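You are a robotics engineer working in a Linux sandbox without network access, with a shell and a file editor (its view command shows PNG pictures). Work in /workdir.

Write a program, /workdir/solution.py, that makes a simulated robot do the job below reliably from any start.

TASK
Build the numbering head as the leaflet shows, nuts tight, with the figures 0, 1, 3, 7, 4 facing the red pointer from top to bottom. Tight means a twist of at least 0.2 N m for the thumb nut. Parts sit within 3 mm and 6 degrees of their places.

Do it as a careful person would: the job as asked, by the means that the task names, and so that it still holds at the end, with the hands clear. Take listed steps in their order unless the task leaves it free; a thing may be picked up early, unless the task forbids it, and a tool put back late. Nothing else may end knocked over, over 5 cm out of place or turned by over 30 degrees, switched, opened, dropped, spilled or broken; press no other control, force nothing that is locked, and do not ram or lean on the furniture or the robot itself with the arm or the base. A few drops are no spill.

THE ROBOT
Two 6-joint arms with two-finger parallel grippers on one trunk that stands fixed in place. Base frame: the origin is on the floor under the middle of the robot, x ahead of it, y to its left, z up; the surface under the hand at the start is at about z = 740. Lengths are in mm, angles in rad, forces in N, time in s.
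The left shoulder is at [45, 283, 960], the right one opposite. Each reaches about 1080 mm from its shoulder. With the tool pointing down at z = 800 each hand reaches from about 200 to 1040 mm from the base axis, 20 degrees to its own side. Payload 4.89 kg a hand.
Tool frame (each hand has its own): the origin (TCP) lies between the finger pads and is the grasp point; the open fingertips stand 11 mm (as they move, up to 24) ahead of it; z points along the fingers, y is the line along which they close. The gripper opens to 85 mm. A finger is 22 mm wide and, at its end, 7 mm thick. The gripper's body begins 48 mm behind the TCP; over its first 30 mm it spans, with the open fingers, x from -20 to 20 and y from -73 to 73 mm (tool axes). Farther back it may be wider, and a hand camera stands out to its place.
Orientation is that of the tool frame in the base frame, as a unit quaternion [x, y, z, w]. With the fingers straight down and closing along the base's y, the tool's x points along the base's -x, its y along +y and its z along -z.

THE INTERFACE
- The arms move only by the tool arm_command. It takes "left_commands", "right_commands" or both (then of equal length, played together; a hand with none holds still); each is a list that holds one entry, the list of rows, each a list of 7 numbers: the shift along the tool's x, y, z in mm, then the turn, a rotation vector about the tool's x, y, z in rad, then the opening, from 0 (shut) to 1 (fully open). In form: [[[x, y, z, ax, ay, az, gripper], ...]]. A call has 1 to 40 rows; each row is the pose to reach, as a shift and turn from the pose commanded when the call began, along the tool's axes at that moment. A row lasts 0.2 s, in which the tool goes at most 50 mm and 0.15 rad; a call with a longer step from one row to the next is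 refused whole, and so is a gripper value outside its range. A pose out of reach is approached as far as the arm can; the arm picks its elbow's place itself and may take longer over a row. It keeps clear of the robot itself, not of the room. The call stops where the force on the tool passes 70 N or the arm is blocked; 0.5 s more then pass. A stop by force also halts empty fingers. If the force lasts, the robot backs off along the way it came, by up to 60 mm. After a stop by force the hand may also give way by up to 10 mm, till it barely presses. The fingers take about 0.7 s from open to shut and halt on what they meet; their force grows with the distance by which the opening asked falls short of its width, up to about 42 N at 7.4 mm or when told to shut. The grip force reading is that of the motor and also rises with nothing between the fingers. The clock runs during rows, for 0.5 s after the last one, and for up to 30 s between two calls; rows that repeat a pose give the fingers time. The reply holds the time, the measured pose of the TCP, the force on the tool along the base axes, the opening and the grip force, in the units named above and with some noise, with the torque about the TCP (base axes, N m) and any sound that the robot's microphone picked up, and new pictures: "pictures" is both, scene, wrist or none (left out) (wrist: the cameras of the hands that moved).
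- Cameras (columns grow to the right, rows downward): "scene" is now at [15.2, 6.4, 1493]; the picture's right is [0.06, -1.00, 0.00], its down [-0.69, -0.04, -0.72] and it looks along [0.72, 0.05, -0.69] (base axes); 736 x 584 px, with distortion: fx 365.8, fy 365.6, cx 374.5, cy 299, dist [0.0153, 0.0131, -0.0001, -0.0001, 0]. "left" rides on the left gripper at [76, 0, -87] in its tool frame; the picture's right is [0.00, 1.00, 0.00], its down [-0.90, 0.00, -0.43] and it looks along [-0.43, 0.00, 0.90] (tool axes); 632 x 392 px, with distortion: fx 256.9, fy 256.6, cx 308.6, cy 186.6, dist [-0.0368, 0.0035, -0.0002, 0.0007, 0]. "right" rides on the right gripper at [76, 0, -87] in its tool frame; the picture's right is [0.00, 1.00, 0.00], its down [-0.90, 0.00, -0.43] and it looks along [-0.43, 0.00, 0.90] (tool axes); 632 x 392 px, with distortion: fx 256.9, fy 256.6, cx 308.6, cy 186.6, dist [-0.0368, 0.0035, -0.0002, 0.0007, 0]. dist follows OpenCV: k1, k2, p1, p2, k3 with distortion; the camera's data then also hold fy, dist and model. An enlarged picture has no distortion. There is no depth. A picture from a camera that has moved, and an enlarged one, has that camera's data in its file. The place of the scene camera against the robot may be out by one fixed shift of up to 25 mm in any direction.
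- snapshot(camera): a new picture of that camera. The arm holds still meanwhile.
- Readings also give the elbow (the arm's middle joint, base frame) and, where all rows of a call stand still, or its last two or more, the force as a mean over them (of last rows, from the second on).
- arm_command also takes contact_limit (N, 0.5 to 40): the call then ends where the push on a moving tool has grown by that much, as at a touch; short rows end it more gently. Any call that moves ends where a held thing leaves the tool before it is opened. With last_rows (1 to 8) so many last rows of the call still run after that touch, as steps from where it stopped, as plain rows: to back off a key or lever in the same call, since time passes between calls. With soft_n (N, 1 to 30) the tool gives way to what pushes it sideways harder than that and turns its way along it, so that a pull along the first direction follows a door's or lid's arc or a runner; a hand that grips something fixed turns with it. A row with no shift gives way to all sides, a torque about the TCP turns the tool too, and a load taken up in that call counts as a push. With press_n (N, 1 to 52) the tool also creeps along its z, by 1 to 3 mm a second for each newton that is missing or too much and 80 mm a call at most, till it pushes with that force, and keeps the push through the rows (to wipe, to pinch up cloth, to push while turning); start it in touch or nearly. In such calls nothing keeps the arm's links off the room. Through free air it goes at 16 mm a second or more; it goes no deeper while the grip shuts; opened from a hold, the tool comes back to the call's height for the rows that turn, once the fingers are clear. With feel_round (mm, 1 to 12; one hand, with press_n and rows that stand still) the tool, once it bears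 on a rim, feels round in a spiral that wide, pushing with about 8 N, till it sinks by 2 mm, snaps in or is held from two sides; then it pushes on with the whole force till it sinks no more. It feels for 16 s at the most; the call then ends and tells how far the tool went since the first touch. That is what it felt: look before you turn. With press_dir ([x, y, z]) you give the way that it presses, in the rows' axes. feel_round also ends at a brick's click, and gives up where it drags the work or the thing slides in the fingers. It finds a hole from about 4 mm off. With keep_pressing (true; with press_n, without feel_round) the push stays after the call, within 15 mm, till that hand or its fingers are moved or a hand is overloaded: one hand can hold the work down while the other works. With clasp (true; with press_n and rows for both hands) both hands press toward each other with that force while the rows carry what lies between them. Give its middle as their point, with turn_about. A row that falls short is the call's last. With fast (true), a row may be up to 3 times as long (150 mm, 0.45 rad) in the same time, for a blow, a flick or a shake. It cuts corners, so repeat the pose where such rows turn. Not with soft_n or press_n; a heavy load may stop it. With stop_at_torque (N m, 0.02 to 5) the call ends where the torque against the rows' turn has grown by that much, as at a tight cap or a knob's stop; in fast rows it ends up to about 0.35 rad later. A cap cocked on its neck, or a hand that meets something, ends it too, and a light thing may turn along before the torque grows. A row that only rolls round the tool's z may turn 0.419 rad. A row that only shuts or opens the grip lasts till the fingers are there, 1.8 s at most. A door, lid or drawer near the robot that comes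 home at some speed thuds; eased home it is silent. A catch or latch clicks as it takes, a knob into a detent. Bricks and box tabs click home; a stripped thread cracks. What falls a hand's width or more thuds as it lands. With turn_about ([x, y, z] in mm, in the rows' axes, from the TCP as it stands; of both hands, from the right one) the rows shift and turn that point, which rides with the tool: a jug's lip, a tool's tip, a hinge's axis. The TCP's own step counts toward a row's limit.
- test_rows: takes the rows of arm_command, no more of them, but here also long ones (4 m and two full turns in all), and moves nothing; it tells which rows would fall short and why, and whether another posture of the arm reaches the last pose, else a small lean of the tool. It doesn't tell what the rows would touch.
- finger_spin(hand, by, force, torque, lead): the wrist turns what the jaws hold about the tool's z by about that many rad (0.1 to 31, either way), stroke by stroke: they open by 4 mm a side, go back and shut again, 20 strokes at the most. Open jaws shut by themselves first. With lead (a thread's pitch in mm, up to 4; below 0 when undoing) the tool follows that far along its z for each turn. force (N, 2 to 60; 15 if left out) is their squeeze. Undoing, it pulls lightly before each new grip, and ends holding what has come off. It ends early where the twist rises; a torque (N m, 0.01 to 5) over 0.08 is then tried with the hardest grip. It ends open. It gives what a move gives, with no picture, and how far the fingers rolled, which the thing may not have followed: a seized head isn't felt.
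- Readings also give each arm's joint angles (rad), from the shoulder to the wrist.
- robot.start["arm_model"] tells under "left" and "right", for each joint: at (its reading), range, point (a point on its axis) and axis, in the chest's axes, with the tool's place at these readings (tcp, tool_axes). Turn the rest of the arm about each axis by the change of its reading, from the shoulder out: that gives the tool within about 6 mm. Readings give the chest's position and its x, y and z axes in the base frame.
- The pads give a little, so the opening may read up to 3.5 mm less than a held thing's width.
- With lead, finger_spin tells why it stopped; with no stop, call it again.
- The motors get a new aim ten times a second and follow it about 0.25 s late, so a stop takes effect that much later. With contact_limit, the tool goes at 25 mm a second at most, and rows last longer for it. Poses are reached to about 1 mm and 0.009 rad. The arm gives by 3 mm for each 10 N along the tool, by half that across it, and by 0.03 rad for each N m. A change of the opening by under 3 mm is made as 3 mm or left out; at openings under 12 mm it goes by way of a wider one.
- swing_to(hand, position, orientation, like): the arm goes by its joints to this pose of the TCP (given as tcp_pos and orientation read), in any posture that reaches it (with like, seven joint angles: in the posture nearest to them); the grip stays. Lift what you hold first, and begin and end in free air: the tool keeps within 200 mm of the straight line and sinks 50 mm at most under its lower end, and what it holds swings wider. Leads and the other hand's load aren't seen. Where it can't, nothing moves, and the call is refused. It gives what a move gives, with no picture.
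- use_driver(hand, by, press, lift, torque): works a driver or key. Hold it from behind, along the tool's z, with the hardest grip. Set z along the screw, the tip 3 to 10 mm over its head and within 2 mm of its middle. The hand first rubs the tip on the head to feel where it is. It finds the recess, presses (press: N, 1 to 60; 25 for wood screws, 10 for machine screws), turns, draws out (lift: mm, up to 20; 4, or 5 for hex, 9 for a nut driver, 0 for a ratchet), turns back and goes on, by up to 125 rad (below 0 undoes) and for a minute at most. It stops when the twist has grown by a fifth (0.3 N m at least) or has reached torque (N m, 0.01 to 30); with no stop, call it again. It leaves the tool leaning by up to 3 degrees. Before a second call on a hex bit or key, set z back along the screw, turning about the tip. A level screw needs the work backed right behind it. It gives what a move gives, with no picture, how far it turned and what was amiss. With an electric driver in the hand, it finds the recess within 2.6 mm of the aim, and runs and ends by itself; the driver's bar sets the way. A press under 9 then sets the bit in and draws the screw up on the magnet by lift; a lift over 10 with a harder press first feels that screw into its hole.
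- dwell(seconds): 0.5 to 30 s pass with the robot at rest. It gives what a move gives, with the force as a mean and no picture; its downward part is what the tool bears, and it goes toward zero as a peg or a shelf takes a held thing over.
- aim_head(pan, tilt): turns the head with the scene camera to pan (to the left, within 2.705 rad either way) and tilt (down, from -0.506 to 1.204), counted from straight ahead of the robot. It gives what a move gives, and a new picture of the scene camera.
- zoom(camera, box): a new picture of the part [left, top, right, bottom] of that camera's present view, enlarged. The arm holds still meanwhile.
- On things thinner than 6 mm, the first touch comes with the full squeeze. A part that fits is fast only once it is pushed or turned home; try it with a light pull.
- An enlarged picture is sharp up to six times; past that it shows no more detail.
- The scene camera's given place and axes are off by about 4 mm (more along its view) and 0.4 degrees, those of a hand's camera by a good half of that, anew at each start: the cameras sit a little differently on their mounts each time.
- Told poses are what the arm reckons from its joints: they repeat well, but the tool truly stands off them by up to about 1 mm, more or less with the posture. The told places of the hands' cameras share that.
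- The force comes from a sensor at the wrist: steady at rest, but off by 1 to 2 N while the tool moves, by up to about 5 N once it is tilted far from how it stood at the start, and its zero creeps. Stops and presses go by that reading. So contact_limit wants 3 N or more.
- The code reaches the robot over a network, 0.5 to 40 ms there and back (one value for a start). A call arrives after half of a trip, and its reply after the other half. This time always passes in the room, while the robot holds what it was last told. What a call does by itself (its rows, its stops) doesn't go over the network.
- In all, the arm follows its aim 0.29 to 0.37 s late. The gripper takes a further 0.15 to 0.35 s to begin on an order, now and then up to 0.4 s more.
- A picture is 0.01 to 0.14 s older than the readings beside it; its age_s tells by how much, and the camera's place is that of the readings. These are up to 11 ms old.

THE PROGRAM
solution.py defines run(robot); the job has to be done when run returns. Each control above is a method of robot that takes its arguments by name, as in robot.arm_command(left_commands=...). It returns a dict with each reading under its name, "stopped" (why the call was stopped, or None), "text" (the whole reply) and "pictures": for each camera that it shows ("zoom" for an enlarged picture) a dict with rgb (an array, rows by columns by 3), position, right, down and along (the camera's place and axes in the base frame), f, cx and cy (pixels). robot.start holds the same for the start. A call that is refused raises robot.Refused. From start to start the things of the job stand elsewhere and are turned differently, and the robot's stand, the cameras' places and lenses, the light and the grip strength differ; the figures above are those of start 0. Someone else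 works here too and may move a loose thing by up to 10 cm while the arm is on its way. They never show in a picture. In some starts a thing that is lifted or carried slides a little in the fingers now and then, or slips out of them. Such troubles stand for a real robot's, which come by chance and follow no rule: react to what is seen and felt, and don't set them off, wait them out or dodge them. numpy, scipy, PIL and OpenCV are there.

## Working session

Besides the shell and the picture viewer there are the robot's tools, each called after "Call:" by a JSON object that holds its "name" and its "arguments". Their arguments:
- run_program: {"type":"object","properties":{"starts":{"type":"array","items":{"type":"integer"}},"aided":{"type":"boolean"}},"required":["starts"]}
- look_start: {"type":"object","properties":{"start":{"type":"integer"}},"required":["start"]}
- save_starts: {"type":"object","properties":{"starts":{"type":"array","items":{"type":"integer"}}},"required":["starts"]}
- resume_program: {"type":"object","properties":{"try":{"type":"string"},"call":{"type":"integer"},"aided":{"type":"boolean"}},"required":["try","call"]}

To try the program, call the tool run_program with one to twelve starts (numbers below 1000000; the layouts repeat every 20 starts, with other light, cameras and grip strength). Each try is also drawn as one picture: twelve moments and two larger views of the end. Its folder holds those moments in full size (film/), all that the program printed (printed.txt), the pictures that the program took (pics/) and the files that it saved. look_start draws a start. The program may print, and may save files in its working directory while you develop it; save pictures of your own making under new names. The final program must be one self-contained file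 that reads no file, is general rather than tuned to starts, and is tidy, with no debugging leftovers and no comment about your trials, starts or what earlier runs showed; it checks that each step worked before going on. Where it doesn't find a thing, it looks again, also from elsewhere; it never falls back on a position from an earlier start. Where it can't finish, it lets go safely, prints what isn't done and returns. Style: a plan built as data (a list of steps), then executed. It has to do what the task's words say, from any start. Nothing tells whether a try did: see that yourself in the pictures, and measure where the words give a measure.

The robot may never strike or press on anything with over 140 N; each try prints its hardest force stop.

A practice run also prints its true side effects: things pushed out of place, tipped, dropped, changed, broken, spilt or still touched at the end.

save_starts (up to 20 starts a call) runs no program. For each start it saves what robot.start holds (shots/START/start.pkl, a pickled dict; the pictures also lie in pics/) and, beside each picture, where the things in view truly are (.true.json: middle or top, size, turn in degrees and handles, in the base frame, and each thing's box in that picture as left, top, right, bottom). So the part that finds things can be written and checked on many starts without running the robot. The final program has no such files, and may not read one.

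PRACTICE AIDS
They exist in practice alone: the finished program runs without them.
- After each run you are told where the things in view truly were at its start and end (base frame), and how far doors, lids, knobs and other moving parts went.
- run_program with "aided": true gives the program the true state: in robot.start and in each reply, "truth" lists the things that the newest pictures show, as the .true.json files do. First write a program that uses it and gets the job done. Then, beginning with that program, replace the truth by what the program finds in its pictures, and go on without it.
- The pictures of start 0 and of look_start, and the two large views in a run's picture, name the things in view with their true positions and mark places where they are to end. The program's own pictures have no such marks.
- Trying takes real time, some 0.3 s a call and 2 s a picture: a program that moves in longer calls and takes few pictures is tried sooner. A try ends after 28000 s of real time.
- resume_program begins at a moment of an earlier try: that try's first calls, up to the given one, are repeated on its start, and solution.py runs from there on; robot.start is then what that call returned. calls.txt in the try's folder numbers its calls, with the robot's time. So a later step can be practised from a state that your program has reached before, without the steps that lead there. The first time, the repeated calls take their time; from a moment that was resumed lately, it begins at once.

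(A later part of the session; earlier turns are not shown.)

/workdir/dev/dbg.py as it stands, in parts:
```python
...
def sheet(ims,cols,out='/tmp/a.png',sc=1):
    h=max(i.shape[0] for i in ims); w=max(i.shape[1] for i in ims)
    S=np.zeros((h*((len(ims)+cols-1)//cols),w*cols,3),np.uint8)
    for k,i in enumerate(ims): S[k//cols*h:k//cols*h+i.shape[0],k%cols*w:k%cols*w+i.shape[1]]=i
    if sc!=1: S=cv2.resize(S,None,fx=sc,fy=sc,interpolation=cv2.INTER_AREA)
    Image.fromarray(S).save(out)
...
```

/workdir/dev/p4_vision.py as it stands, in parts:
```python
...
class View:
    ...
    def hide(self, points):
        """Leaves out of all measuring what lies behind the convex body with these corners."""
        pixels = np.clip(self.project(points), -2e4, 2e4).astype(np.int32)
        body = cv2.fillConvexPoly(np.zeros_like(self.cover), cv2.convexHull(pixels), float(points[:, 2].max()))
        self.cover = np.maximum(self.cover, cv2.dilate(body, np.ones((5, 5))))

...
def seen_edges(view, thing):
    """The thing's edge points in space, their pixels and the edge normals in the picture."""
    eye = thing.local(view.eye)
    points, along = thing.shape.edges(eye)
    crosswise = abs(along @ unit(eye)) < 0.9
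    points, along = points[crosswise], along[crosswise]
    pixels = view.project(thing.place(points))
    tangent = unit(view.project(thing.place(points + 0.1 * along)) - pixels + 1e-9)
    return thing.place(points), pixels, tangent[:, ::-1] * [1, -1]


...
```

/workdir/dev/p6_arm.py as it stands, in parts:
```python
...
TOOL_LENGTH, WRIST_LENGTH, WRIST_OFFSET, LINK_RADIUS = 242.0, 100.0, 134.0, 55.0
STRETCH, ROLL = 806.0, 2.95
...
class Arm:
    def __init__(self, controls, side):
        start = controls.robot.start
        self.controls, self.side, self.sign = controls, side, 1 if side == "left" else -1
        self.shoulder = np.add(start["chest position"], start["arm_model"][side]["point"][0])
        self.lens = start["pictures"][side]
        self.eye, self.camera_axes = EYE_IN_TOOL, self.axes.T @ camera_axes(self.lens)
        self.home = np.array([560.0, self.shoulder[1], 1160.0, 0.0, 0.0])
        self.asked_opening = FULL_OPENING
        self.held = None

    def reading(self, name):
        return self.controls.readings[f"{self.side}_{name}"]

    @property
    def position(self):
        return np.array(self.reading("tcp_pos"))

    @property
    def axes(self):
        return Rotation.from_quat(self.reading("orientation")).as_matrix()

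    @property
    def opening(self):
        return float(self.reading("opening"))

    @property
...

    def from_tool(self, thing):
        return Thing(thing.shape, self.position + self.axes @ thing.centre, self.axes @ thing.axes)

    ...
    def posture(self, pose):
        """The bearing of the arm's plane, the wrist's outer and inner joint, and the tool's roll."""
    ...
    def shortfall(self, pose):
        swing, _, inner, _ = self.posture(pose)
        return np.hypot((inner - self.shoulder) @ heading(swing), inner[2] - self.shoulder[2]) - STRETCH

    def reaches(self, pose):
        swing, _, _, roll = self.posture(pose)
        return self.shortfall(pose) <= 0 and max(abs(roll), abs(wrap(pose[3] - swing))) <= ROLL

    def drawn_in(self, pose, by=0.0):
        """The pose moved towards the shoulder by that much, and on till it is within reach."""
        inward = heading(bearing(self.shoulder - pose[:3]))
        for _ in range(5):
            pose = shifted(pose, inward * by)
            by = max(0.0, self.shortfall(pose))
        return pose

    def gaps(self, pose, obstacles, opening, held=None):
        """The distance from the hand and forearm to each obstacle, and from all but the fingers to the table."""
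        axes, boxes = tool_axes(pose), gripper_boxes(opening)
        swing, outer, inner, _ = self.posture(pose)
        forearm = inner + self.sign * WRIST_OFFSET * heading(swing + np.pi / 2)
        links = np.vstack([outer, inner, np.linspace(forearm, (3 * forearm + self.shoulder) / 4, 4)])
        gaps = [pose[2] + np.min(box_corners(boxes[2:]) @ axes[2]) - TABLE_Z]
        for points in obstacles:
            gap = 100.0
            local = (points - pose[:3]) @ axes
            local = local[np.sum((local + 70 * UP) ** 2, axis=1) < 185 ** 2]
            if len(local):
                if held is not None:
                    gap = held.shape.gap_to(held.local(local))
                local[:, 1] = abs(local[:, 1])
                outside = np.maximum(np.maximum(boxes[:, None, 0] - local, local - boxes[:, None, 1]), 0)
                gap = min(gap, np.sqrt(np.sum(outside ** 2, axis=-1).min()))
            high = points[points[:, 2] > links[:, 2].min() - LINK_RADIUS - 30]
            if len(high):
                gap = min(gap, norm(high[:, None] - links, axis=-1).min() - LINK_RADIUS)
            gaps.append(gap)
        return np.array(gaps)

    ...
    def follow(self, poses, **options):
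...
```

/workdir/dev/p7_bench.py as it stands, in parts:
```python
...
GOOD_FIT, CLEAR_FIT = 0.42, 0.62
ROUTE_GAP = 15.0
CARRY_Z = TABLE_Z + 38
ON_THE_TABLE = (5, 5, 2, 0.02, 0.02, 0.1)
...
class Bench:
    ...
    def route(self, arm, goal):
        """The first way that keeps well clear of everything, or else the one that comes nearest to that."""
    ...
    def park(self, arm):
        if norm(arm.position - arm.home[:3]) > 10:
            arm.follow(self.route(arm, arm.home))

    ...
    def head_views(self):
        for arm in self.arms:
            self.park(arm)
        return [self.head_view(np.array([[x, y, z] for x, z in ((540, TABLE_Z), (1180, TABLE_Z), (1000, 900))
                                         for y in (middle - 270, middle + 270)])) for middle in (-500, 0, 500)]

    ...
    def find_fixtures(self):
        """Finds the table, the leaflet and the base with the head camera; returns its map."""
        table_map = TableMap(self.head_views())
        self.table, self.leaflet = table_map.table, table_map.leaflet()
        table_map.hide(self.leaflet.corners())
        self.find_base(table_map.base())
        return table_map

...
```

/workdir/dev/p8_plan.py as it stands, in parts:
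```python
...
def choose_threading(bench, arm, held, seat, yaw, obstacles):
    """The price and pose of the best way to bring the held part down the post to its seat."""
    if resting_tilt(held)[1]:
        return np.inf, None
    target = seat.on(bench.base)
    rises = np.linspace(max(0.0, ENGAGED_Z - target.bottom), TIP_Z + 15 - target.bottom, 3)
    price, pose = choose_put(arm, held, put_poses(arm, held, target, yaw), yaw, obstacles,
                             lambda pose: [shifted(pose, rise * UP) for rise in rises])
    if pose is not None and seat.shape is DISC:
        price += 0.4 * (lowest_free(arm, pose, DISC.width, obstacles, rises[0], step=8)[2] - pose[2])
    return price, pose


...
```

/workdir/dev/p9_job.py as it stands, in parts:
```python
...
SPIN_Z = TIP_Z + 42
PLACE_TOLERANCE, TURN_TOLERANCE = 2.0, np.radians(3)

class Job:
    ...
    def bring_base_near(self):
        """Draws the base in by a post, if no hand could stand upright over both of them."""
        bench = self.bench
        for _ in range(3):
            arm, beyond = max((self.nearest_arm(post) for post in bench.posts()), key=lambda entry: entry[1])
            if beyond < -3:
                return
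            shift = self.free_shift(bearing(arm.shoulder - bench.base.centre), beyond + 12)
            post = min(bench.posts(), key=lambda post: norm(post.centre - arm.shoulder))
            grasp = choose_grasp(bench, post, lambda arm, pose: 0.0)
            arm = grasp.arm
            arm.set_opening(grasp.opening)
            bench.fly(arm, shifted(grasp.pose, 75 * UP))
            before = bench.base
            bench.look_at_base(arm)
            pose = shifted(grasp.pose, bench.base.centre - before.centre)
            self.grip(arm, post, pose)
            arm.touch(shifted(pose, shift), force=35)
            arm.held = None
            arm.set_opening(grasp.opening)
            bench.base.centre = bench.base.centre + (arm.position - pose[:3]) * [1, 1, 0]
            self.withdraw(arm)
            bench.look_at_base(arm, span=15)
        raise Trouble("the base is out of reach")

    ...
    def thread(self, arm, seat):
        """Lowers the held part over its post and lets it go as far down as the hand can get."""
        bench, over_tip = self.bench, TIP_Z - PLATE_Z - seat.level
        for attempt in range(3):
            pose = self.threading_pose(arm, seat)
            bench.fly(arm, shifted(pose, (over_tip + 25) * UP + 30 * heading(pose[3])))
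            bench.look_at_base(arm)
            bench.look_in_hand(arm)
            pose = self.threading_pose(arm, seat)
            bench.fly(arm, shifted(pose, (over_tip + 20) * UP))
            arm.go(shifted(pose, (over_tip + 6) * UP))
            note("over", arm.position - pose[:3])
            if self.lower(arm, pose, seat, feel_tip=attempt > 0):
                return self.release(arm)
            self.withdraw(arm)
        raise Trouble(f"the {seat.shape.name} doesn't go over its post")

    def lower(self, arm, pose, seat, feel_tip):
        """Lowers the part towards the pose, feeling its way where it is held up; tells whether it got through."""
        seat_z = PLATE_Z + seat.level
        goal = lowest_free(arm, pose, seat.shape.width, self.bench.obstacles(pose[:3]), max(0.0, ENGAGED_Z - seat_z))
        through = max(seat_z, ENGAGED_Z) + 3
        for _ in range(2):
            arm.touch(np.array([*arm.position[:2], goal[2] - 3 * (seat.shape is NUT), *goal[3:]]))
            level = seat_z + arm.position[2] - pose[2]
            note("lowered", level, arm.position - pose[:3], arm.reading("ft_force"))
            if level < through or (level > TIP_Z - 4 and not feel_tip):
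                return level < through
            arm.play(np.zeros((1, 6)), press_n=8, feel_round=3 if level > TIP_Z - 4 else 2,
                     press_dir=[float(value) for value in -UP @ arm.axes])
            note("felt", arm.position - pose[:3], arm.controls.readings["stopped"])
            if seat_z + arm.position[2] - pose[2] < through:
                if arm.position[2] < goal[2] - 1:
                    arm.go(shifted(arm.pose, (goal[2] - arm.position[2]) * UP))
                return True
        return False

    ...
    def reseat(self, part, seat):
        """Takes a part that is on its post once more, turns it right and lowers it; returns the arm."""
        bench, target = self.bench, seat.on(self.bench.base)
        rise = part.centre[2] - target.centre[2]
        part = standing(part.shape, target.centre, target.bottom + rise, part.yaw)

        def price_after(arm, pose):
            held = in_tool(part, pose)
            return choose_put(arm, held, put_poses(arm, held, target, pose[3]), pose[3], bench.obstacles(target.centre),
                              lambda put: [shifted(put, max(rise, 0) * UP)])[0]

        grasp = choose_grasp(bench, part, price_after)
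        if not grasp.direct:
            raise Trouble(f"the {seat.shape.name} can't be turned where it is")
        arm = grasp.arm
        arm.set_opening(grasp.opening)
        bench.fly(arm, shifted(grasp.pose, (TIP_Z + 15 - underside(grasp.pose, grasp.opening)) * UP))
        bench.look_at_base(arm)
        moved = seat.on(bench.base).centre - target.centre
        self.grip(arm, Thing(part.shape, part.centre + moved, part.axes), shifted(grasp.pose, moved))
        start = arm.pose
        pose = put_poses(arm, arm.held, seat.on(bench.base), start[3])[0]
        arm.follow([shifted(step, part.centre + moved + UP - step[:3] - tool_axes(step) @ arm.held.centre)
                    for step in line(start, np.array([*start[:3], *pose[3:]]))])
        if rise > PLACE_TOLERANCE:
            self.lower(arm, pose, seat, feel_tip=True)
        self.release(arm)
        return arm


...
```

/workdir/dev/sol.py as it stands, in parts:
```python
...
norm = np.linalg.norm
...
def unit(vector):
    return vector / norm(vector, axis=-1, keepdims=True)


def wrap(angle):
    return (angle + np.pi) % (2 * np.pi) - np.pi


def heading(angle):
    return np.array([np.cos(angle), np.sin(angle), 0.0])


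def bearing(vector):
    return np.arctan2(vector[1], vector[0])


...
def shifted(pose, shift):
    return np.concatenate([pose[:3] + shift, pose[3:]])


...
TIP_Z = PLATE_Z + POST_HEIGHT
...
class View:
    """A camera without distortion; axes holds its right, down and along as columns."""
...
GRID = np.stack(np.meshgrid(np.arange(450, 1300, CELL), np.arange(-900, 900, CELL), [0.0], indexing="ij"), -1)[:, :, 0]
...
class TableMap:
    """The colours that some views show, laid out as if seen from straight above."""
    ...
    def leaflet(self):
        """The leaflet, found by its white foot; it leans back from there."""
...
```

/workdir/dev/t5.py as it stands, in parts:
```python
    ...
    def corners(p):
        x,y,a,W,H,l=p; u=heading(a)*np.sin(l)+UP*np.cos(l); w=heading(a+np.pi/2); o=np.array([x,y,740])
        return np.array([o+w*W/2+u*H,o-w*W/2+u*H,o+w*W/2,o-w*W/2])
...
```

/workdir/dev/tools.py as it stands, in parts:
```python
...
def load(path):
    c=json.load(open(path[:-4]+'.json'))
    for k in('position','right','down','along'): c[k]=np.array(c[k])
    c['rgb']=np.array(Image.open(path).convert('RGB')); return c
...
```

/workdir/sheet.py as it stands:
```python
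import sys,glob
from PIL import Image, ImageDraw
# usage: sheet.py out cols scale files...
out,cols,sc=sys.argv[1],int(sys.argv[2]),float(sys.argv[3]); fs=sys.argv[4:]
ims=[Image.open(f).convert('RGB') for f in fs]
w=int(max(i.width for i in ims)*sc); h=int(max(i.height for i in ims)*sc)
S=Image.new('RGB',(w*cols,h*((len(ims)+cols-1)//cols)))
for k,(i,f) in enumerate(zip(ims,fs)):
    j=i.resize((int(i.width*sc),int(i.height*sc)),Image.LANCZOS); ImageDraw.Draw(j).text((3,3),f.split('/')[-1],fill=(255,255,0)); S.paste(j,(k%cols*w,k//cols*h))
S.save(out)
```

```bash
cd /workdir; python3 sheet.py /tmp/a.png 2 1 shots/15/pics/000_scene.png shots/18/pics/000_scene.png shots/4/pics/000_scene.png shots/5/pics/000_scene.png; tail -30 runs/014_start24/log.txt
```

```text
126 t244 survey base[790.41  -7.27 749.29] y19.7 a[-0.3  0.3] leaflet[1060.79   90.83  872.16] y-1.4 a[-50.8   1.3] board[ 910.42 -242.78  744.  ] y0.6 a[0. 0.] disc[744.17 495.03 746.5 ] y3.3 a[0. 0.] disc[890.46 512.55 746.5 ] y-0.0 a[0. 0.] disc[759.8  339.83 746.5 ] y20.2 a[0. 0.] disc[804.08 264.19 746.5 ] y24.7 a[0. 0.] ring[ 971.17 -243.23  758.5 ] y0.6 a[0. 0.] ring[1032.17 -242.67  758.5 ] y0.6 a[0. 0.] ring[ 910.35 -243.86  758.5 ] y0.6 a[0. 0.] nut[ 917.72 -117.89  747.  ] y0.1 a[0. 0.] nut[ 807.89 -344.72  747.  ] y-0.1 a[0. 0.] sleeve[ 814.6 -142.   795. ] y-4.6 a[0. 0.] cheek[ 942.13 -337.88  744.  ] y27.3 a[0. 0.]
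128 t256 base base[789.53  -7.99 749.5 ] y19.6 a[0.3 0.1] 0.81
129 t256 seat disc[802.84  -3.76 785.34] y127.2 a[ 0.3 -1. ] 0.32 disc[803.25  -3.04 787.5 ] y127.6 a[0. 0.]
130 t256 seat disc[802.84  -3.55 784.93] y127.1 a[ 0.5 -0.8] 0.32 disc[803.25  -3.04 787.5 ] y127.6 a[0. 0.]
132 t260 base base[789.85  -7.04 748.53] y19.6 a[-0.  -0.4] 0.81
133 t260 seat disc[802.43  -2.85 788.01] y129.6 a[1.  0.3] 0.17 disc[802.94  -3.18 787.5 ] y127.6 a[0. 0.]
134 t260 seat disc[803.55  -3.01 819.03] y127.6 a[-0.3 -0.1] 0.25 disc[802.94  -3.18 787.5 ] y127.6 a[0. 0.]
134 t260 grasp left [746.95 491.63 765.53  -0.89  -0.63] 64.80 True
137 t271 read 0.8395462 0.3351366 0.36554417
137 t271 part disc[746.9  494.27 747.11] y153.1 a[0. 0.] 0.91
137 t271 grasp left [746.19 498.7  765.53  -1.41   0.63] 64.80 True
138 t275 stopped arm_command stopped in row 11 (left hand): the arm was blocked (forearm on somethi
138 t275 TROUBLE the left arm was stopped: stopped in row 11 (left hand): the arm was blocked (forearm on something outside); the commanded pose is now the measured one
139 t276 stopped arm_command stopped in row 3 (left hand): the arm was blocked; the commanded pose 
139 t276 TROUBLE the left arm was stopped: stopped in row 3 (left hand): the arm was blocked; the commanded pose is now the measured one
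144 t280 survey base[790.41  -7.28 749.27] y19.7 a[-0.3  0.3] leaflet[1060.79   90.83  872.16] y-1.4 a[-50.8   1.3] board[ 910.42 -242.78  744.  ] y0.6 a[0. 0.] disc[890.43 512.58 746.5 ] y0.3 a[0. 0.] disc[744.1  495.05 746.5 ] y3.5 a[0. 0.] disc[759.83 339.84 746.5 ] y20.4 a[0. 0.] disc[804.07 264.27 746.5 ] y25.5 a[0. 0.] ring[1032.14 -242.57  758.5 ] y0.6 a[0. 0.] ring[ 910.31 -243.81  758.5 ] y0.6 a[0. 0.] ring[ 971.16 -243.22  758.5 ] y0.6 a[0. 0.] nut[ 917.72 -117.79  747.  ] y0.1 a[0. 0.] nut[ 808.01 -344.73  747.  ] y-0.1 a[0. 0.] sleeve[ 814.61 -141.92  795.  ] y-4.4 a[0. 0.] cheek[ 942.26 -337.85  744.  ] y27.4 a[0. 0.]
146 t292 base base[789.85  -8.54 749.69] y19.6 a[0.2 0.2] 0.81
147 t292 seat disc[803.12  -3.95 785.79] y127.1 a[ 0.2 -0.8] 0.31 disc[803.36  -3.43 787.5 ] y127.6 a[0. 0.]
148 t292 seat disc[803.16  -4.25 786.85] y127.3 a[ 0.3 -0.5] 0.32 disc[803.36  -3.43 787.5 ] y127.6 a[0. 0.]
150 t296 base base[789.5   -7.08 748.55] y19.7 a[-0.  -0.3] 0.81
151 t296 seat disc[802.99  -2.69 787.7 ] y115.4 a[ 0.5 -0.6] 0.16 disc[802.66  -3.02 787.5 ] y127.7 a[0. 0.]
152 t296 seat disc[803.29  -2.97 819.38] y128.2 a[-0.3  0.1] 0.24 disc[802.66  -3.02 787.5 ] y127.7 a[0. 0.]
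152 t296 grasp left [746.89 491.67 765.53  -0.88  -0.63] 64.80 True
155 t307 read 0.8406021 0.3374489 0.3664009
155 t307 part disc[746.66 494.42 747.42] y153.1 a[0. 0.] 0.90
155 t307 grasp left [745.94 498.9  765.53  -1.41   0.63] 64.80 True
156 t310 stopped arm_command stopped in row 11 (left hand): the arm was blocked (forearm on somethi
156 t310 TROUBLE the left arm was stopped: stopped in row 11 (left hand): the arm was blocked (forearm on something outside); the commanded pose is now the measured one
157 t311 stopped arm_command stopped in row 3 (left hand): the arm was blocked; the commanded pose 
157 t311 TROUBLE the left arm was stopped: stopped in row 3 (left hand): the arm was blocked; the commanded pose is now the measured one
```

View /tmp/a.png

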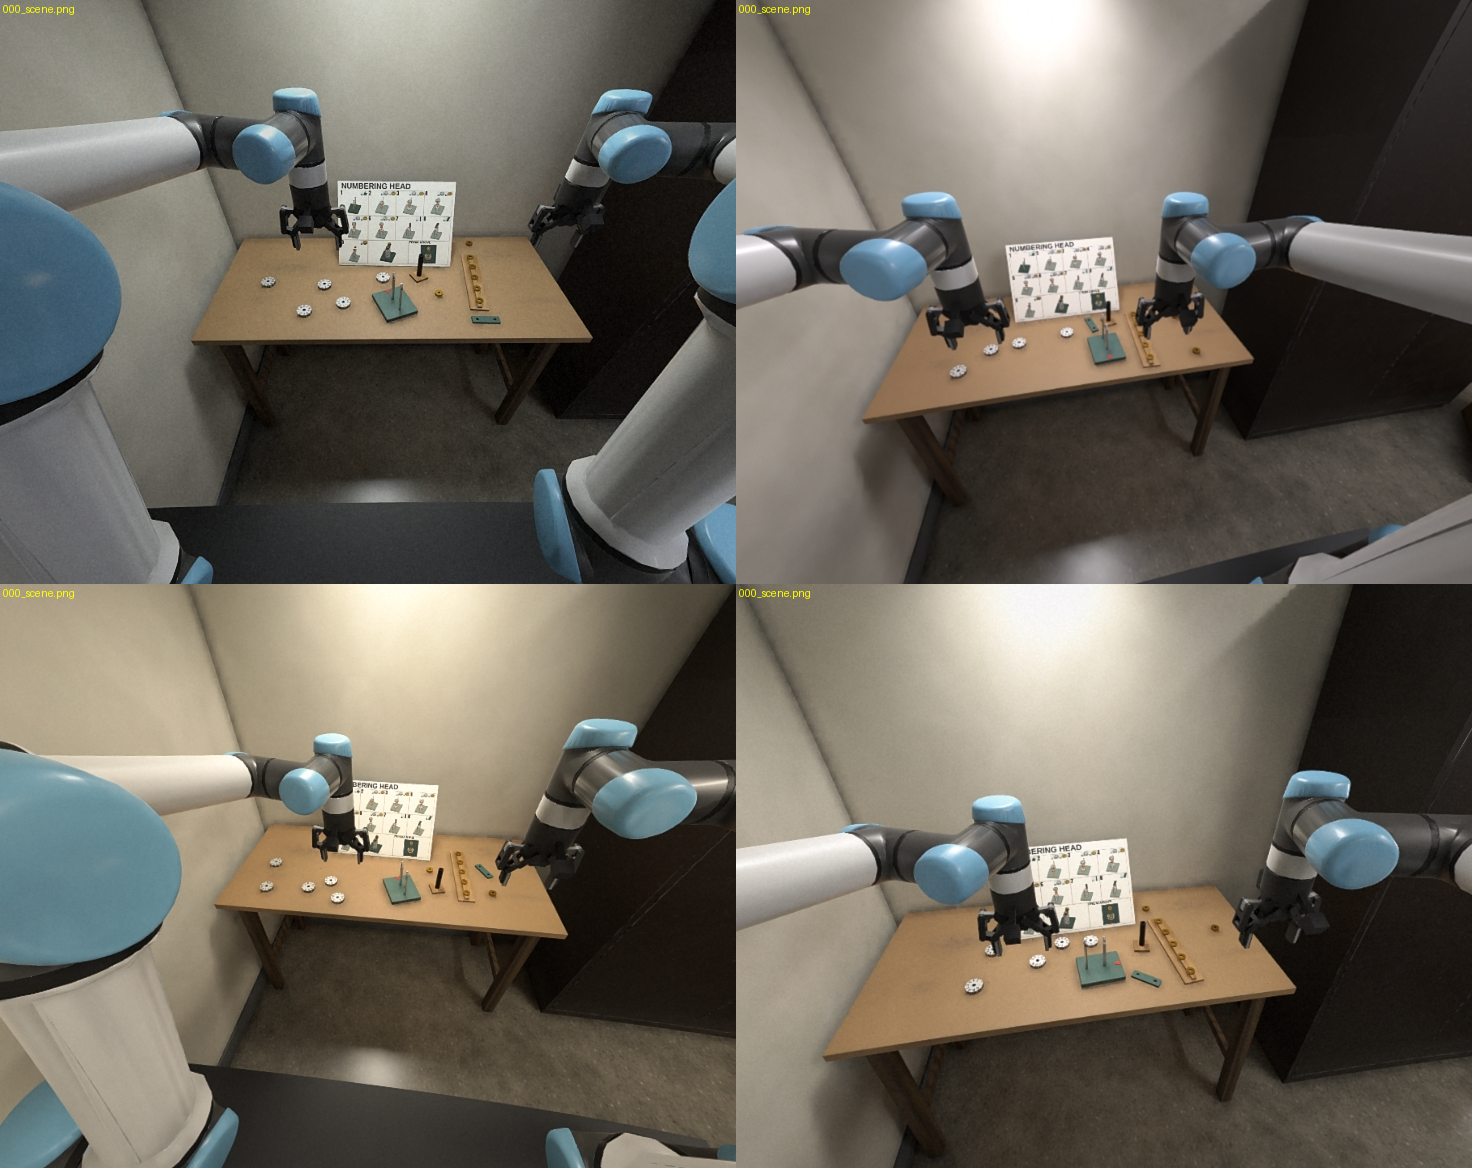

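```bash
cd /workdir; cat dev/tools.py; cat runs/015_start24/printed.txt | head -40; ls runs/015_start24 runs/015_start24/pics; python3 -c "
import json;d=json.load(open('shots/15/pics/000_scene.true.json'));print(json.dumps(d)[:1500])"
```

```text
import numpy as np, cv2, pickle, json
from PIL import Image, ImageDraw
from scipy.spatial.transform import Rotation as Ro
np.set_printoptions(precision=2,suppress=True,linewidth=200)
def load(path):
    c=json.load(open(path[:-4]+'.json'))
    for k in('position','right','down','along'): c[k]=np.array(c[k])
    c['rgb']=np.array(Image.open(path).convert('RGB')); return c
def proj(c,P):
    d=np.asarray(P,float)-c['position']; z=d@c['along']; x=d@c['right']/z; y=d@c['down']/z
    if c.get('dist') is not None:
        k1,k2,p1,p2,k3=c['dist']; r2=x*x+y*y; g=1+r2*(k1+r2*(k2+r2*k3))
        x,y=x*g+2*p1*x*y+p2*(r2+2*x*x), y*g+p1*(r2+2*y*y)+2*p2*x*y
    return np.stack([c['cx']+c['f']*x,c['cy']+c.get('fy',c['f'])*y],-1)
def rect(c,ctr,half,res,yaw=0.):
    g=np.arange(-half,half+res/2,res); X,Y=np.meshgrid(g,-g)
    P=np.stack([ctr[0]+X*np.cos(yaw)-Y*np.sin(yaw),ctr[1]+X*np.sin(yaw)+Y*np.cos(yaw),0*X+ctr[2]],-1)
    uv=proj(c,P).astype(np.float32)
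    return cv2.remap(c['rgb'],uv[...,0],uv[...,1],cv2.INTER_CUBIC)
def grid(im,half,res,step):
    im=im.copy(); n=im.shape[0]
    for k in range(-int(half//step),int(half//step)+1):
        i=int(round((k*step+half)/res))
        if i<n:
            col=np.array((255,0,0) if k==0 else (0,255,255))
            im[i,::4]=col; im[::4,i]=col
    return im
[746.6  476.9  794.9   -1.26   0.33] forearm [ 579.24  636.4  1027.01] swing 0.395103174506596 [312.1, 517.1, 1288.0] [-0.394, 0.688, 0.0, 1.613, 2.274, 1.244, -1.663]
runs/015_start24:
calls.txt
film
film.png
pics
printed.txt
solution.py

runs/015_start24/pics:
111_scene.json
111_scene.png
{"time_s": 0.0, "things": [{"name": "numbering head base", "centre": [738.0, -63.0, 805.0], "size": [110.0, 130.0, 129.0], "yaw": 112.0, "tilt": 0, "foot_top_z": [740.0, 869.0], "box": [372, 272, 418, 322]}, {"name": "spacer ring", "centre": [740.0, -344.0, 758.0], "size": [26.0, 26.0, 5.0], "yaw": -96.0, "tilt": 0, "foot_top_z": [756.0, 761.0], "box": [475, 297, 484, 304]}, {"name": "figure disc", "centre": [872.0, -30.0, 746.0], "size": [49.0, 47.0, 13.0], "yaw": -158.0, "tilt": 0, "foot_top_z": [740.0, 753.0], "box": [376, 272, 390, 284]}, {"name": "spacer ring", "centre": [800.0, -350.0, 758.0], "size": [26.0, 26.0, 5.0], "yaw": -96.0, "tilt": 0, "foot_top_z": [756.0, 761.0], "box": [473, 285, 481, 292]}, {"name": "figure disc", "centre": [744.0, 105.0, 746.0], "size": [49.0, 47.0, 13.0], "yaw": -116.0, "tilt": 0, "foot_top_z": [740.0, 753.0], "box": [336, 297, 351, 310]}, {"name": "spacer ring", "centre": [860.0, -356.0, 758.0], "size": [26.0, 26.0, 5.0], "yaw": -96.0, "tilt": 0, "foot_top_z": [756.0, 761.0], "box": [471, 275, 478, 280]}, {"name": "figure disc", "centre": [852.0, 378.0, 746.0], "size": [49.0, 47.0, 13.0], "yaw": 174.0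, "tilt": 0, "foot_top_z": [740.0, 753.0], "box": [261, 276, 276, 288]}, {"name": "spacer ring", "centre": [919.0, -362.0, 758.0], "size": [26.0, 26.0, 5.0], "yaw": -96.0, "tilt": 0, "foot_top_z": [756.0, 761.0], "box": [469, 264, 476, 270]}, {"name": "figure disc", "centre": [836.0, 177.0, 746.0], "size": [49.0, 47.0, 13.0], "yaw": 38.0, "t
```

```bash
cd /workdir; ls runs/014_start24/pics | head -40; cat > /tmp/w.py <<'EOF'
import sys; sys.path.insert(0,'/workdir/dev')
from dbg import *
import glob
sh=np.array([-16.68,-4.75,-12.49])
ps=[load('/workdir/runs/014_start24/pics/%03d_zoom.png'%n) for n in (29,30,31)]
views=[View(p,p['position']+sh) for p in ps]
m=TableMap(views)
print(GRID[m.table].min(0),GRID[m.table].max(0))
sheet([v.rgb for v in views],3)
EOF
python3 /tmp/w.py
```

```text
000_left.json
000_left.png
000_right.json
000_right.png
000_scene.json
000_scene.png
004_scene.json
004_scene.png
005_zoom.json
005_zoom.png
006_zoom.json
006_zoom.png
007_zoom.json
007_zoom.png
008_zoom.json
008_zoom.png
011_zoom.json
011_zoom.png
013_zoom.json
013_zoom.png
016_zoom.json
016_zoom.png
021_zoom.json
021_zoom.png
023_zoom.json
023_zoom.png
026_zoom.json
026_zoom.png
029_zoom.json
029_zoom.png
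030_zoom.json
030_zoom.png
031_zoom.json
031_zoom.png
032_zoom.json
032_zoom.png
036_zoom.json
036_zoom.png
039_zoom.json
039_zoom.png
[ 632. -550.    0.] [1196.  642.    0.]
```

View /tmp/a.png

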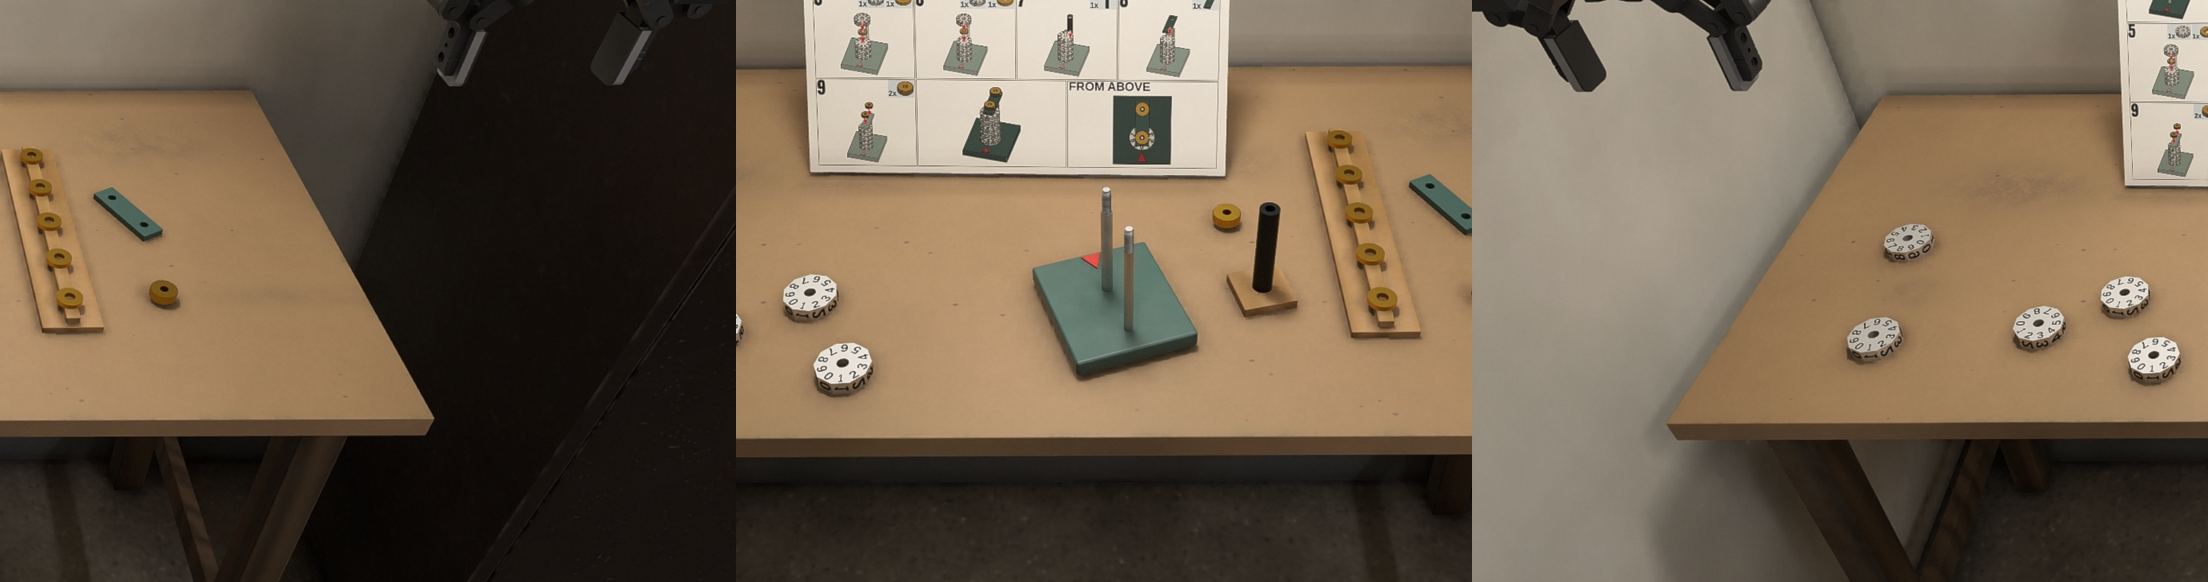

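```bash
cd /workdir; cp dev/p*.py dev/old/; python3 - <<'EOF'
import re
def sub(f,a,b,n=1):
    s=open(f).read(); assert s.count(a)>=1,(f,a); assert n==0 or s.count(a)==n,(f,a,s.count(a)); open(f,'w').write(s.replace(a,b))
f='dev/p6_arm.py'
sub(f,'''        self.home = np.array([560.0, self.shoulder[1], 1160.0, 0.0, 0.0])
''','''        self.home = np.array([560.0, self.sign * 300.0, 1200.0, 0.0, 0.0])
        self.bound = np.inf
''')
sub(f,'''    def reaches(self, pose):
        swing, _, _, roll = self.posture(pose)
        return self.shortfall(pose) <= 0 and max(abs(roll), abs(wrap(pose[3] - swing))) <= ROLL

    def drawn_in(self, pose, by=0.0):
        """The pose moved towards the shoulder by that much, and on till it is within reach."""
        inward = heading(bearing(self.shoulder - pose[:3]))
        for _ in range(5):
            pose = shifted(pose, inward * by)
            by = max(0.0, self.shortfall(pose))
        return pose
''','''    def forearm_end(self, pose):
        swing, _, inner, _ = self.posture(pose)
        return inner + self.sign * WRIST_OFFSET * heading(swing + np.pi / 2)

    def overhang(self, pose):
        """How far the forearm is out past its bound by the table's end, beyond which there may be a wall."""
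        return self.sign * self.forearm_end(pose)[1] - self.bound

    def reaches(self, pose):
        swing, _, _, roll = self.posture(pose)
        return max(abs(roll), abs(wrap(pose[3] - swing))) <= ROLL and max(self.shortfall(pose), self.overhang(pose)) <= 0

    def drawn_in(self, pose, by=0.0):
        """The pose moved towards the shoulder by that much, and on till it is within reach and bounds."""
        inward = heading(bearing(self.shoulder - pose[:3]))
        pose = shifted(pose, inward * by)
        for _ in range(4):
            too_far, too_wide = max(0.0, self.shortfall(pose)), max(0.0, self.overhang(pose))
            pose = shifted(pose, inward * too_far - [0, self.sign * too_wide, 0])
        return pose
''')
sub(f,'''        swing, outer, inner, _ = self.posture(pose)
        forearm = inner + self.sign * WRIST_OFFSET * heading(swing + np.pi / 2)
''','''        (_, outer, inner, _), forearm = self.posture(pose), self.forearm_end(pose)
''')
f='dev/p7_bench.py'
sub(f,'''ROUTE_GAP = 15.0
''','''ROUTE_GAP, WALL_GAP = 15.0, 22.0
''')
sub(f,'''        table_map.hide(self.leaflet.corners())
        self.find_base''','''        for arm in self.arms:
            arm.bound = np.max(arm.sign * GRID[self.table][:, 1]) - WALL_GAP
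        table_map.hide(self.leaflet.corners())
        self.find_base''')
sub(f,'''        if norm(arm.position - arm.home[:3]) > 10:
            arm.follow(self.route(arm, arm.home))''','''        if not arm.is_parked:
            arm.follow(self.route(arm, arm.drawn_in(arm.home)))''')
f='dev/p6_arm.py'
sub(f,'''    def from_tool(self, thing):''','''    @property
    def is_parked(self):
        return norm(self.position - self.drawn_in(self.home)[:3]) < 30

    def from_tool(self, thing):''')
f='dev/p9_job.py'
sub(f,"if norm(arm.position - arm.home[:3]) > 10:","if not arm.is_parked:")
sub(f,"PLACE_TOLERANCE, TURN_TOLERANCE = 2.0,","PLACE_TOLERANCE, TURN_TOLERANCE = 2.8,")
sub(f,"        for attempt in range(3):\n            pose = self.threading_pose","        for _ in range(3):\n            pose = self.threading_pose")
sub(f,"self.lower(arm, pose, seat, feel_tip=attempt > 0)","self.lower(arm, pose, seat)")
sub(f,"self.lower(arm, pose, seat, feel_tip=True)","self.lower(arm, pose, seat)")
sub(f,"def lower(self, arm, pose, seat, feel_tip):","def lower(self, arm, pose, seat):")
sub(f,'''            if level < through or (level > TIP_Z - 4 and not feel_tip):
                return level < through
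''','''            if level < through:
                return True
''')
sub('dev/p4_vision.py',"abs(along @ unit(eye)) < 0.9\n","abs(along @ unit(eye)) < 0.97\n")
sub('dev/p8_plan.py',"price += 0.4 * (lowest_free","price += 0.3 * (lowest_free")
EOF
./build.sh; head -c 1500 dev/t6.py; echo ------; head -c 2500 dev/t7.py; echo ------; head -c 1000 dev/t8.py; echo -----; cat dev/t5.py | head -60
```

```text
import sys,time; sys.path.insert(0,'dev')
from dbg import *
ims=[]
SH={3:[-7.7,-6.7,-18.6],5:[-5.6,-14.6,-21.8],6:[8.6,-2.8,-13.5],7:[-2.3,-9.1,-20.4],14:[-17.8,2.2,-10.3],15:[-15.6,9.8,-16.3],18:[-.8,-6,-15]}
for s in SH:
    pics,tr=pickle.load(open(f'runs/009_start{s}/survey.pkl','rb')); t0=time.time()
    vs=[View(p,eye=p['position']+SH[s]) for p in pics[1:]]
    m=TableMap(vs); L=m.leaflet()
    c=load(f'runs/009_start{s}/pics/003_scene.png'); w=View(c,eye=c['position']+SH[s])
    print(s,'leaflet',L.centre.round(),np.degrees(L.yaw).round(1))
    m.hide(L.corners())
    T=[t for t in tr[0] if 'base' in t['name']][0]; B=standing(BASE,T['centre'],yaw=np.radians(T['yaw']-90))
    P=[p for p,e in m.parts(B)]; out=[]
    for p in P:
        T=min(tr[0],key=lambda t:norm(p.centre[:2]-t['centre'][:2])+100*(t['name']!=p.shape.name)); out.append('%s %.0f'%(p.shape.name.split()[1],norm(p.centre[:2]-T['centre'][:2])))
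    print('  ',len(P),sorted(out),round(time.time()-t0,1))
    ims.append(overlay(w,P+[B,L],2)[300:800,200:1300])
sheet(ims,2,sc=.6)
------
import sys,time; sys.path.insert(0,'dev')
from dbg import *
P='runs/010_start0/pics/%03d_zoom.png'
m=TableMap([View(load(P%n)) for n in(5,6,7)]); g=m.leaflet(); v=View(load(P%8))
L,q=measure(v,[g],100,(10,10,2,.002,.02,.05)); print(desc(g),desc(L),q)
sheet([overlay(v,[g]),overlay(v,[L])],2)
------
import sys,time; sys.path.insert(0,'dev')
from dbg import *
ims=[]
SH={3:[-7.7,-6.7,-18.6],14:[-17.8,2.2,-10.3],7:[-2.3,-9.1,-20.4],15:[-15.6,9.8,-16.3]}
for s in SH:
    pics,tr=pickle.load(open(f'runs/009_start{s}/survey.pkl','rb')); t0=time.time()
    vs=[View(p,eye=p['position']+SH[s]) for p in pics[1:]]
    m=TableMap(vs); L=m.leaflet(); m.hide(L.corners())
    im=np.zeros(GRID.shape,np.uint8)
    for c,col in dict(wood=(120,80,40),white=(255,255,255),green=(0,200,0),brass=(255,255,0),black=(0,0,255)).items(): im[m.layer(c,750)>0]=col
    im[~m.table]//=2
    for sp,_ in m.matches('white',753,circle(22)):
        t,e,q=m.fit([standing(DISC,sp,yaw=y) for y in(0,.21,.42)]); print(s,sp,round(q,2)); cv2.circle(im,(int((sp[1]+900)/2),int((sp[0]-450)/2)),16,(255,0,0))
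    ims.append(im[::-1,::-1])
sheet(ims,2)
-----
import sys; sys.path.insert(0,'dev')
from dbg import *
from scipy.optimize import least_squares
ims=[]
for s in(3,5,6,7,14,15,18):
    pics,tr=pickle.load(open(f'runs/009_start{s}/survey.pkl','rb'))
    c=load(f'runs/009_start{s}/pics/003_scene.png')
    # scene shift from discs
    obs=[]
    for p,T in zip(pics[1:],tr[1:]):
        v=View(p)
        for d in T:
            if d['name'] in('figure disc','thumb nut'):
                sh=DISC if 'disc' in d['name'] else NUT
                t,q=measure(v,[Thing(sh,np.array(d['centre'],float),turn([0,0,np.radians(d['yaw']-90)]))],45,[5,5,.1,.01,.01,.1])
                if q>.62: obs.append((t.centre,np.array(d['centre'],float)))
    r=least_squares(lambda e:np.concatenate([np.cross(unit(a-v.eye),b-v.eye-e) for a,b in obs]),np.zeros(3),loss='soft_l1')
    c['position']=c['position']+r.x
    im=cv2.resize(c['rgb'],None,fx=3,fy=3,interpolation=cv2.INTER_CUBIC).astype(np.float32)
    m=(im[...,2]>0.8*np.percentile(im[200:1000,700:1500,2],97)).astype(np.uint8); m=cv2.morphologyEx(m,cv2.MORPH_CLOSE,np.ones((9,9))); m[:,:650]=0; m[:,1600:]=0; m[:300]=0
    k=max(cv2.findContours(m,0,1)[0],key=cv2.contourArea); h=cv2.convexHull(k); q=cv2.approxPolyN(h,4)[0].reshape(4,2); q=(q+.5)/3-.5
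    q=q[np.argsort(q[:,1])]; q=np.vstack([q[:2][np.argsort(q[:2,0])],q[2:][np.argsort(q[2:,0])]])
    def corners(p):
        x,y,a,W,H,l=p; u=heading(a)*np.sin(l)+UP*np.cos(l); w=heading(a+np.pi/2); o=np.array([x,y,740])
        return np.array([o+w*W/2+u*H,o-w*W/2+u*H,o+w*W/2,o-w*W/2])
    f=least_squares(lambda p:(proj(c,corners(p))-q).ravel(),[950,0,0,420,297,.4])
    print(s,r.x.round(1),np.abs(r.fun).max().round(1),f.x[:2].round(0),np.degrees(f.x[[2,5]]).round(1),f.x[3:5].round(0),np.abs(f.fun).max().round(1))
    ims.append(c['rgb'][100:400,200:560])
sheet(ims,4,sc=1.3)
```

```bash
cd /workdir; ls runs/014_start21 | grep -v '^fit_'; cat runs/014_start21/printed.txt; ls runs/014_start21/film; nproc; free -g; cp dev/sol.py solution.py; python3 -c "import solution"
```

```text
calls.txt
film
film.png
log.txt
pics
printed.txt
solution.py
The numbering head is built and both nuts are tight.
00_0s.png
01_37s.png
02_68s.png
03_103s.png
04_131s.png
05_187s.png
06_232s.png
07_334s.png
08_416s.png
09_659s.png
10_807s.png
11_920s.png
2
               total        used        free      shared  buff/cache   available
Mem:               3           0           3           0           0           3
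Swap:              0           0           0
```

Call:
{"name": "run_program", "arguments": {"starts": [44,35,38,25,63,27,28,34]}}

```text
start 44: the simulator could not run this start; take another

start 35: the program ran to its end; ended at 1043 s after 404 calls; force stops 0; side effects: none; picture: runs/016_start35/film.png
truly, at the start (base frame, mm): numbering head base middle [738.0, -63.0, 805.0], turned 112.0 degrees; spacer ring middle [740.0, -344.0, 758.0], turned -96.0 degrees; figure disc middle [872.0, -30.0, 746.0], turned -158.0 degrees; spacer ring middle [800.0, -350.0, 758.0], turned -96.0 degrees; figure disc middle [744.0, 105.0, 746.0], turned -116.0 degrees; spacer ring middle [860.0, -356.0, 758.0], turned -96.0 degrees; figure disc middle [852.0, 378.0, 746.0], turned 174.0 degrees; spacer ring middle [919.0, -362.0, 758.0], turned -96.0 degrees; figure disc middle [836.0, 177.0, 746.0], turned 38.0 degrees; spacer ring middle [979.0, -368.0, 758.0], turned -96.0 degrees; figure disc middle [708.0, 229.0, 746.0], turned 168.0 degrees; distance sleeve middle [883.0, -161.0, 795.0], turned -62.0 degrees; top cheek middle [667.0, -349.0, 744.0], turned 178.0 degrees; thumb nut middle [1085.0, -389.0, 747.0], turned 30.0 degrees; thumb nut middle [786.0, -218.0, 747.0], turned -90.0 degrees; spacer board middle [860.0, -356.0, 748.0], turned -96.0 degrees
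truly, at the end (base frame, mm): numbering head base middle [738.0, -63.0, 805.0], turned 112.0 degrees; spacer ring middle [751.0, -58.0, 760.0], turned -98.0 degrees; figure disc middle [751.0, -58.0, 841.0], turned 112.0 degrees; spacer ring middle [751.0, -58.0, 778.0], turned -99.0 degrees; figure disc middle [751.0, -59.0, 769.0], turned -32.0 degrees; spacer ring middle [751.0, -58.0, 796.0], turned -98.0 degrees; figure disc middle [751.0, -59.0, 823.0], turned 76.0 degrees; spacer ring middle [751.0, -58.0, 814.0], turned -98.0 degrees; figure disc middle [751.0, -58.0, 805.0], turned 4.0 degrees; figure disc middle [751.0, -59.0, 787.0], turned -141.0 degrees; distance sleeve middle [701.0, -79.0, 803.0], turned -52.0 degrees; top cheek middle [725.0, -68.0, 851.0], turned -68.0 degrees; thumb nut middle [751.0, -58.0, 862.0], turned 29.0 degrees; thumb nut middle [701.0, -78.0, 863.0], turned -99.0 degrees
put on the disc with figure 4: the figure disc isn't where it was
put on the disc with figure 1: the figure disc slipped out of the fingers
tighten the rear nut: the nut isn't tight on the cheek
put on the front nut: the base isn't where it was
The numbering head is built and both nuts are tight.

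start 38: the simulator could not run this start; take another

start 25: the simulator could not run this start; take another

start 63: the simulator could not run this start; take another

start 27: the program ran to its end; ended at 938 s after 329 calls; force stops 0; side effects: none; picture: runs/016_start27/film.png
truly, at the start (base frame, mm): numbering head base middle [821.0, 110.0, 805.0], turned -21.0 degrees; spacer ring middle [774.0, -212.0, 758.0], turned -84.0 degrees; figure disc middle [742.0, 400.0, 746.0], turned 162.0 degrees; spacer ring middle [833.0, -206.0, 758.0], turned -84.0 degrees; figure disc middle [874.0, 404.0, 746.0], turned -93.0 degrees; spacer ring middle [893.0, -200.0, 758.0], turned -84.0 degrees; figure disc middle [812.0, 523.0, 746.0], turned -117.0 degrees; spacer ring middle [953.0, -194.0, 758.0], turned -84.0 degrees; figure disc middle [854.0, 261.0, 746.0], turned -42.0 degrees; spacer ring middle [1012.0, -188.0, 758.0], turned -84.0 degrees; figure disc middle [668.0, 149.0, 746.0], turned 152.0 degrees; distance sleeve middle [874.0, -13.0, 795.0], turned -89.0 degrees; top cheek middle [786.0, -33.0, 744.0], turned 61.0 degrees; thumb nut middle [890.0, -342.0, 747.0], turned 27.0 degrees; thumb nut middle [805.0, -122.0, 747.0], turned 5.0 degrees
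truly, at the end (base frame, mm): numbering head base middle [820.0, 110.0, 805.0], turned -20.0 degrees; spacer ring middle [816.0, 97.0, 760.0], turned -62.0 degrees; figure disc middle [815.0, 97.0, 787.0], turned 86.0 degrees; spacer ring middle [815.0, 97.0, 778.0], turned -74.0 degrees; figure disc middle [816.0, 97.0, 841.0], turned -20.0 degrees; spacer ring middle [815.0, 97.0, 796.0], turned -61.0 degrees; figure disc middle [816.0, 97.0, 805.0], turned -128.0 degrees; figure disc middle [816.0, 97.0, 823.0], turned -57.0 degrees; figure disc middle [816.0, 97.0, 769.0], turned -164.0 degrees; distance sleeve middle [834.0, 147.0, 803.0], turned -102.0 degrees; top cheek middle [825.0, 123.0, 851.0], turned -20.0 degrees; thumb nut middle [815.0, 97.0, 862.0], turned -68.0 degrees; thumb nut middle [834.0, 148.0, 863.0], turned -52.0 degrees
tighten the front nut: the base isn't where it was
The numbering head is built and both nuts are tight.

start 28: the simulator could not run this start; take another

start 34: the program ran to its end; ended at 727 s after 357 calls; force stops 0; side effects: none; picture: runs/016_start34/film.png
truly, at the start (base frame, mm): numbering head base middle [741.0, 33.0, 805.0], turned 122.0 degrees; spacer ring middle [806.0, -134.0, 758.0], turned -91.0 degrees; figure disc middle [667.0, 213.0, 746.0], turned 42.0 degrees; spacer ring middle [866.0, -135.0, 758.0], turned -91.0 degrees; figure disc middle [698.0, 296.0, 746.0], turned 29.0 degrees; spacer ring middle [926.0, -136.0, 758.0], turned -91.0 degrees; figure disc middle [864.0, 227.0, 746.0], turned -25.0 degrees; spacer ring middle [985.0, -137.0, 758.0], turned -91.0 degrees; figure disc middle [778.0, 249.0, 746.0], turned -171.0 degrees; spacer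 ring middle [1045.0, -138.0, 758.0], turned -91.0 degrees; figure disc middle [685.0, 599.0, 746.0], turned -45.0 degrees; distance sleeve middle [885.0, -14.0, 795.0], turned -95.0 degrees; top cheek middle [843.0, -282.0, 744.0], turned 21.0 degrees; thumb nut middle [902.0, 64.0, 747.0], turned -23.0 degrees; thumb nut middle [599.0, -59.0, 747.0], turned 4.0 degrees
truly, at the end (base frame, mm): numbering head base middle [740.0, 32.0, 805.0], turned 121.0 degrees; spacer ring middle [752.0, 40.0, 760.0], turned -62.0 degrees; figure disc middle [752.0, 39.0, 769.0], turned -23.0 degrees; spacer ring middle [752.0, 39.0, 778.0], turned -91.0 degrees; figure disc middle [752.0, 39.0, 805.0], turned 13.0 degrees; figure disc middle [752.0, 39.0, 841.0], turned 122.0 degrees; figure disc middle [752.0, 40.0, 823.0], turned 85.0 degrees; figure disc middle [752.0, 40.0, 787.0], turned -131.0 degrees; distance sleeve middle [707.0, 11.0, 803.0], turned -80.0 degrees; top cheek middle [729.0, 26.0, 852.0], turned 121.0 degrees; thumb nut middle [902.0, 64.0, 747.0], turned -23.0 degrees; thumb nut middle [706.0, 11.0, 870.0], turned 2.0 degrees
put on the rear nut: the thumb nut isn't where it was
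tighten the rear nut: the base isn't where it was
tighten the rear nut: the base isn't where it was
tighten the rear nut: the base isn't where it was
tighten the rear nut: the base isn't where it was
tighten the rear nut: the base isn't where it was
tighten the rear nut: the base isn't where it was
tighten the rear nut: the base isn't where it was
Not done: tighten the rear nut; put on the front nut; tighten the front nut
```

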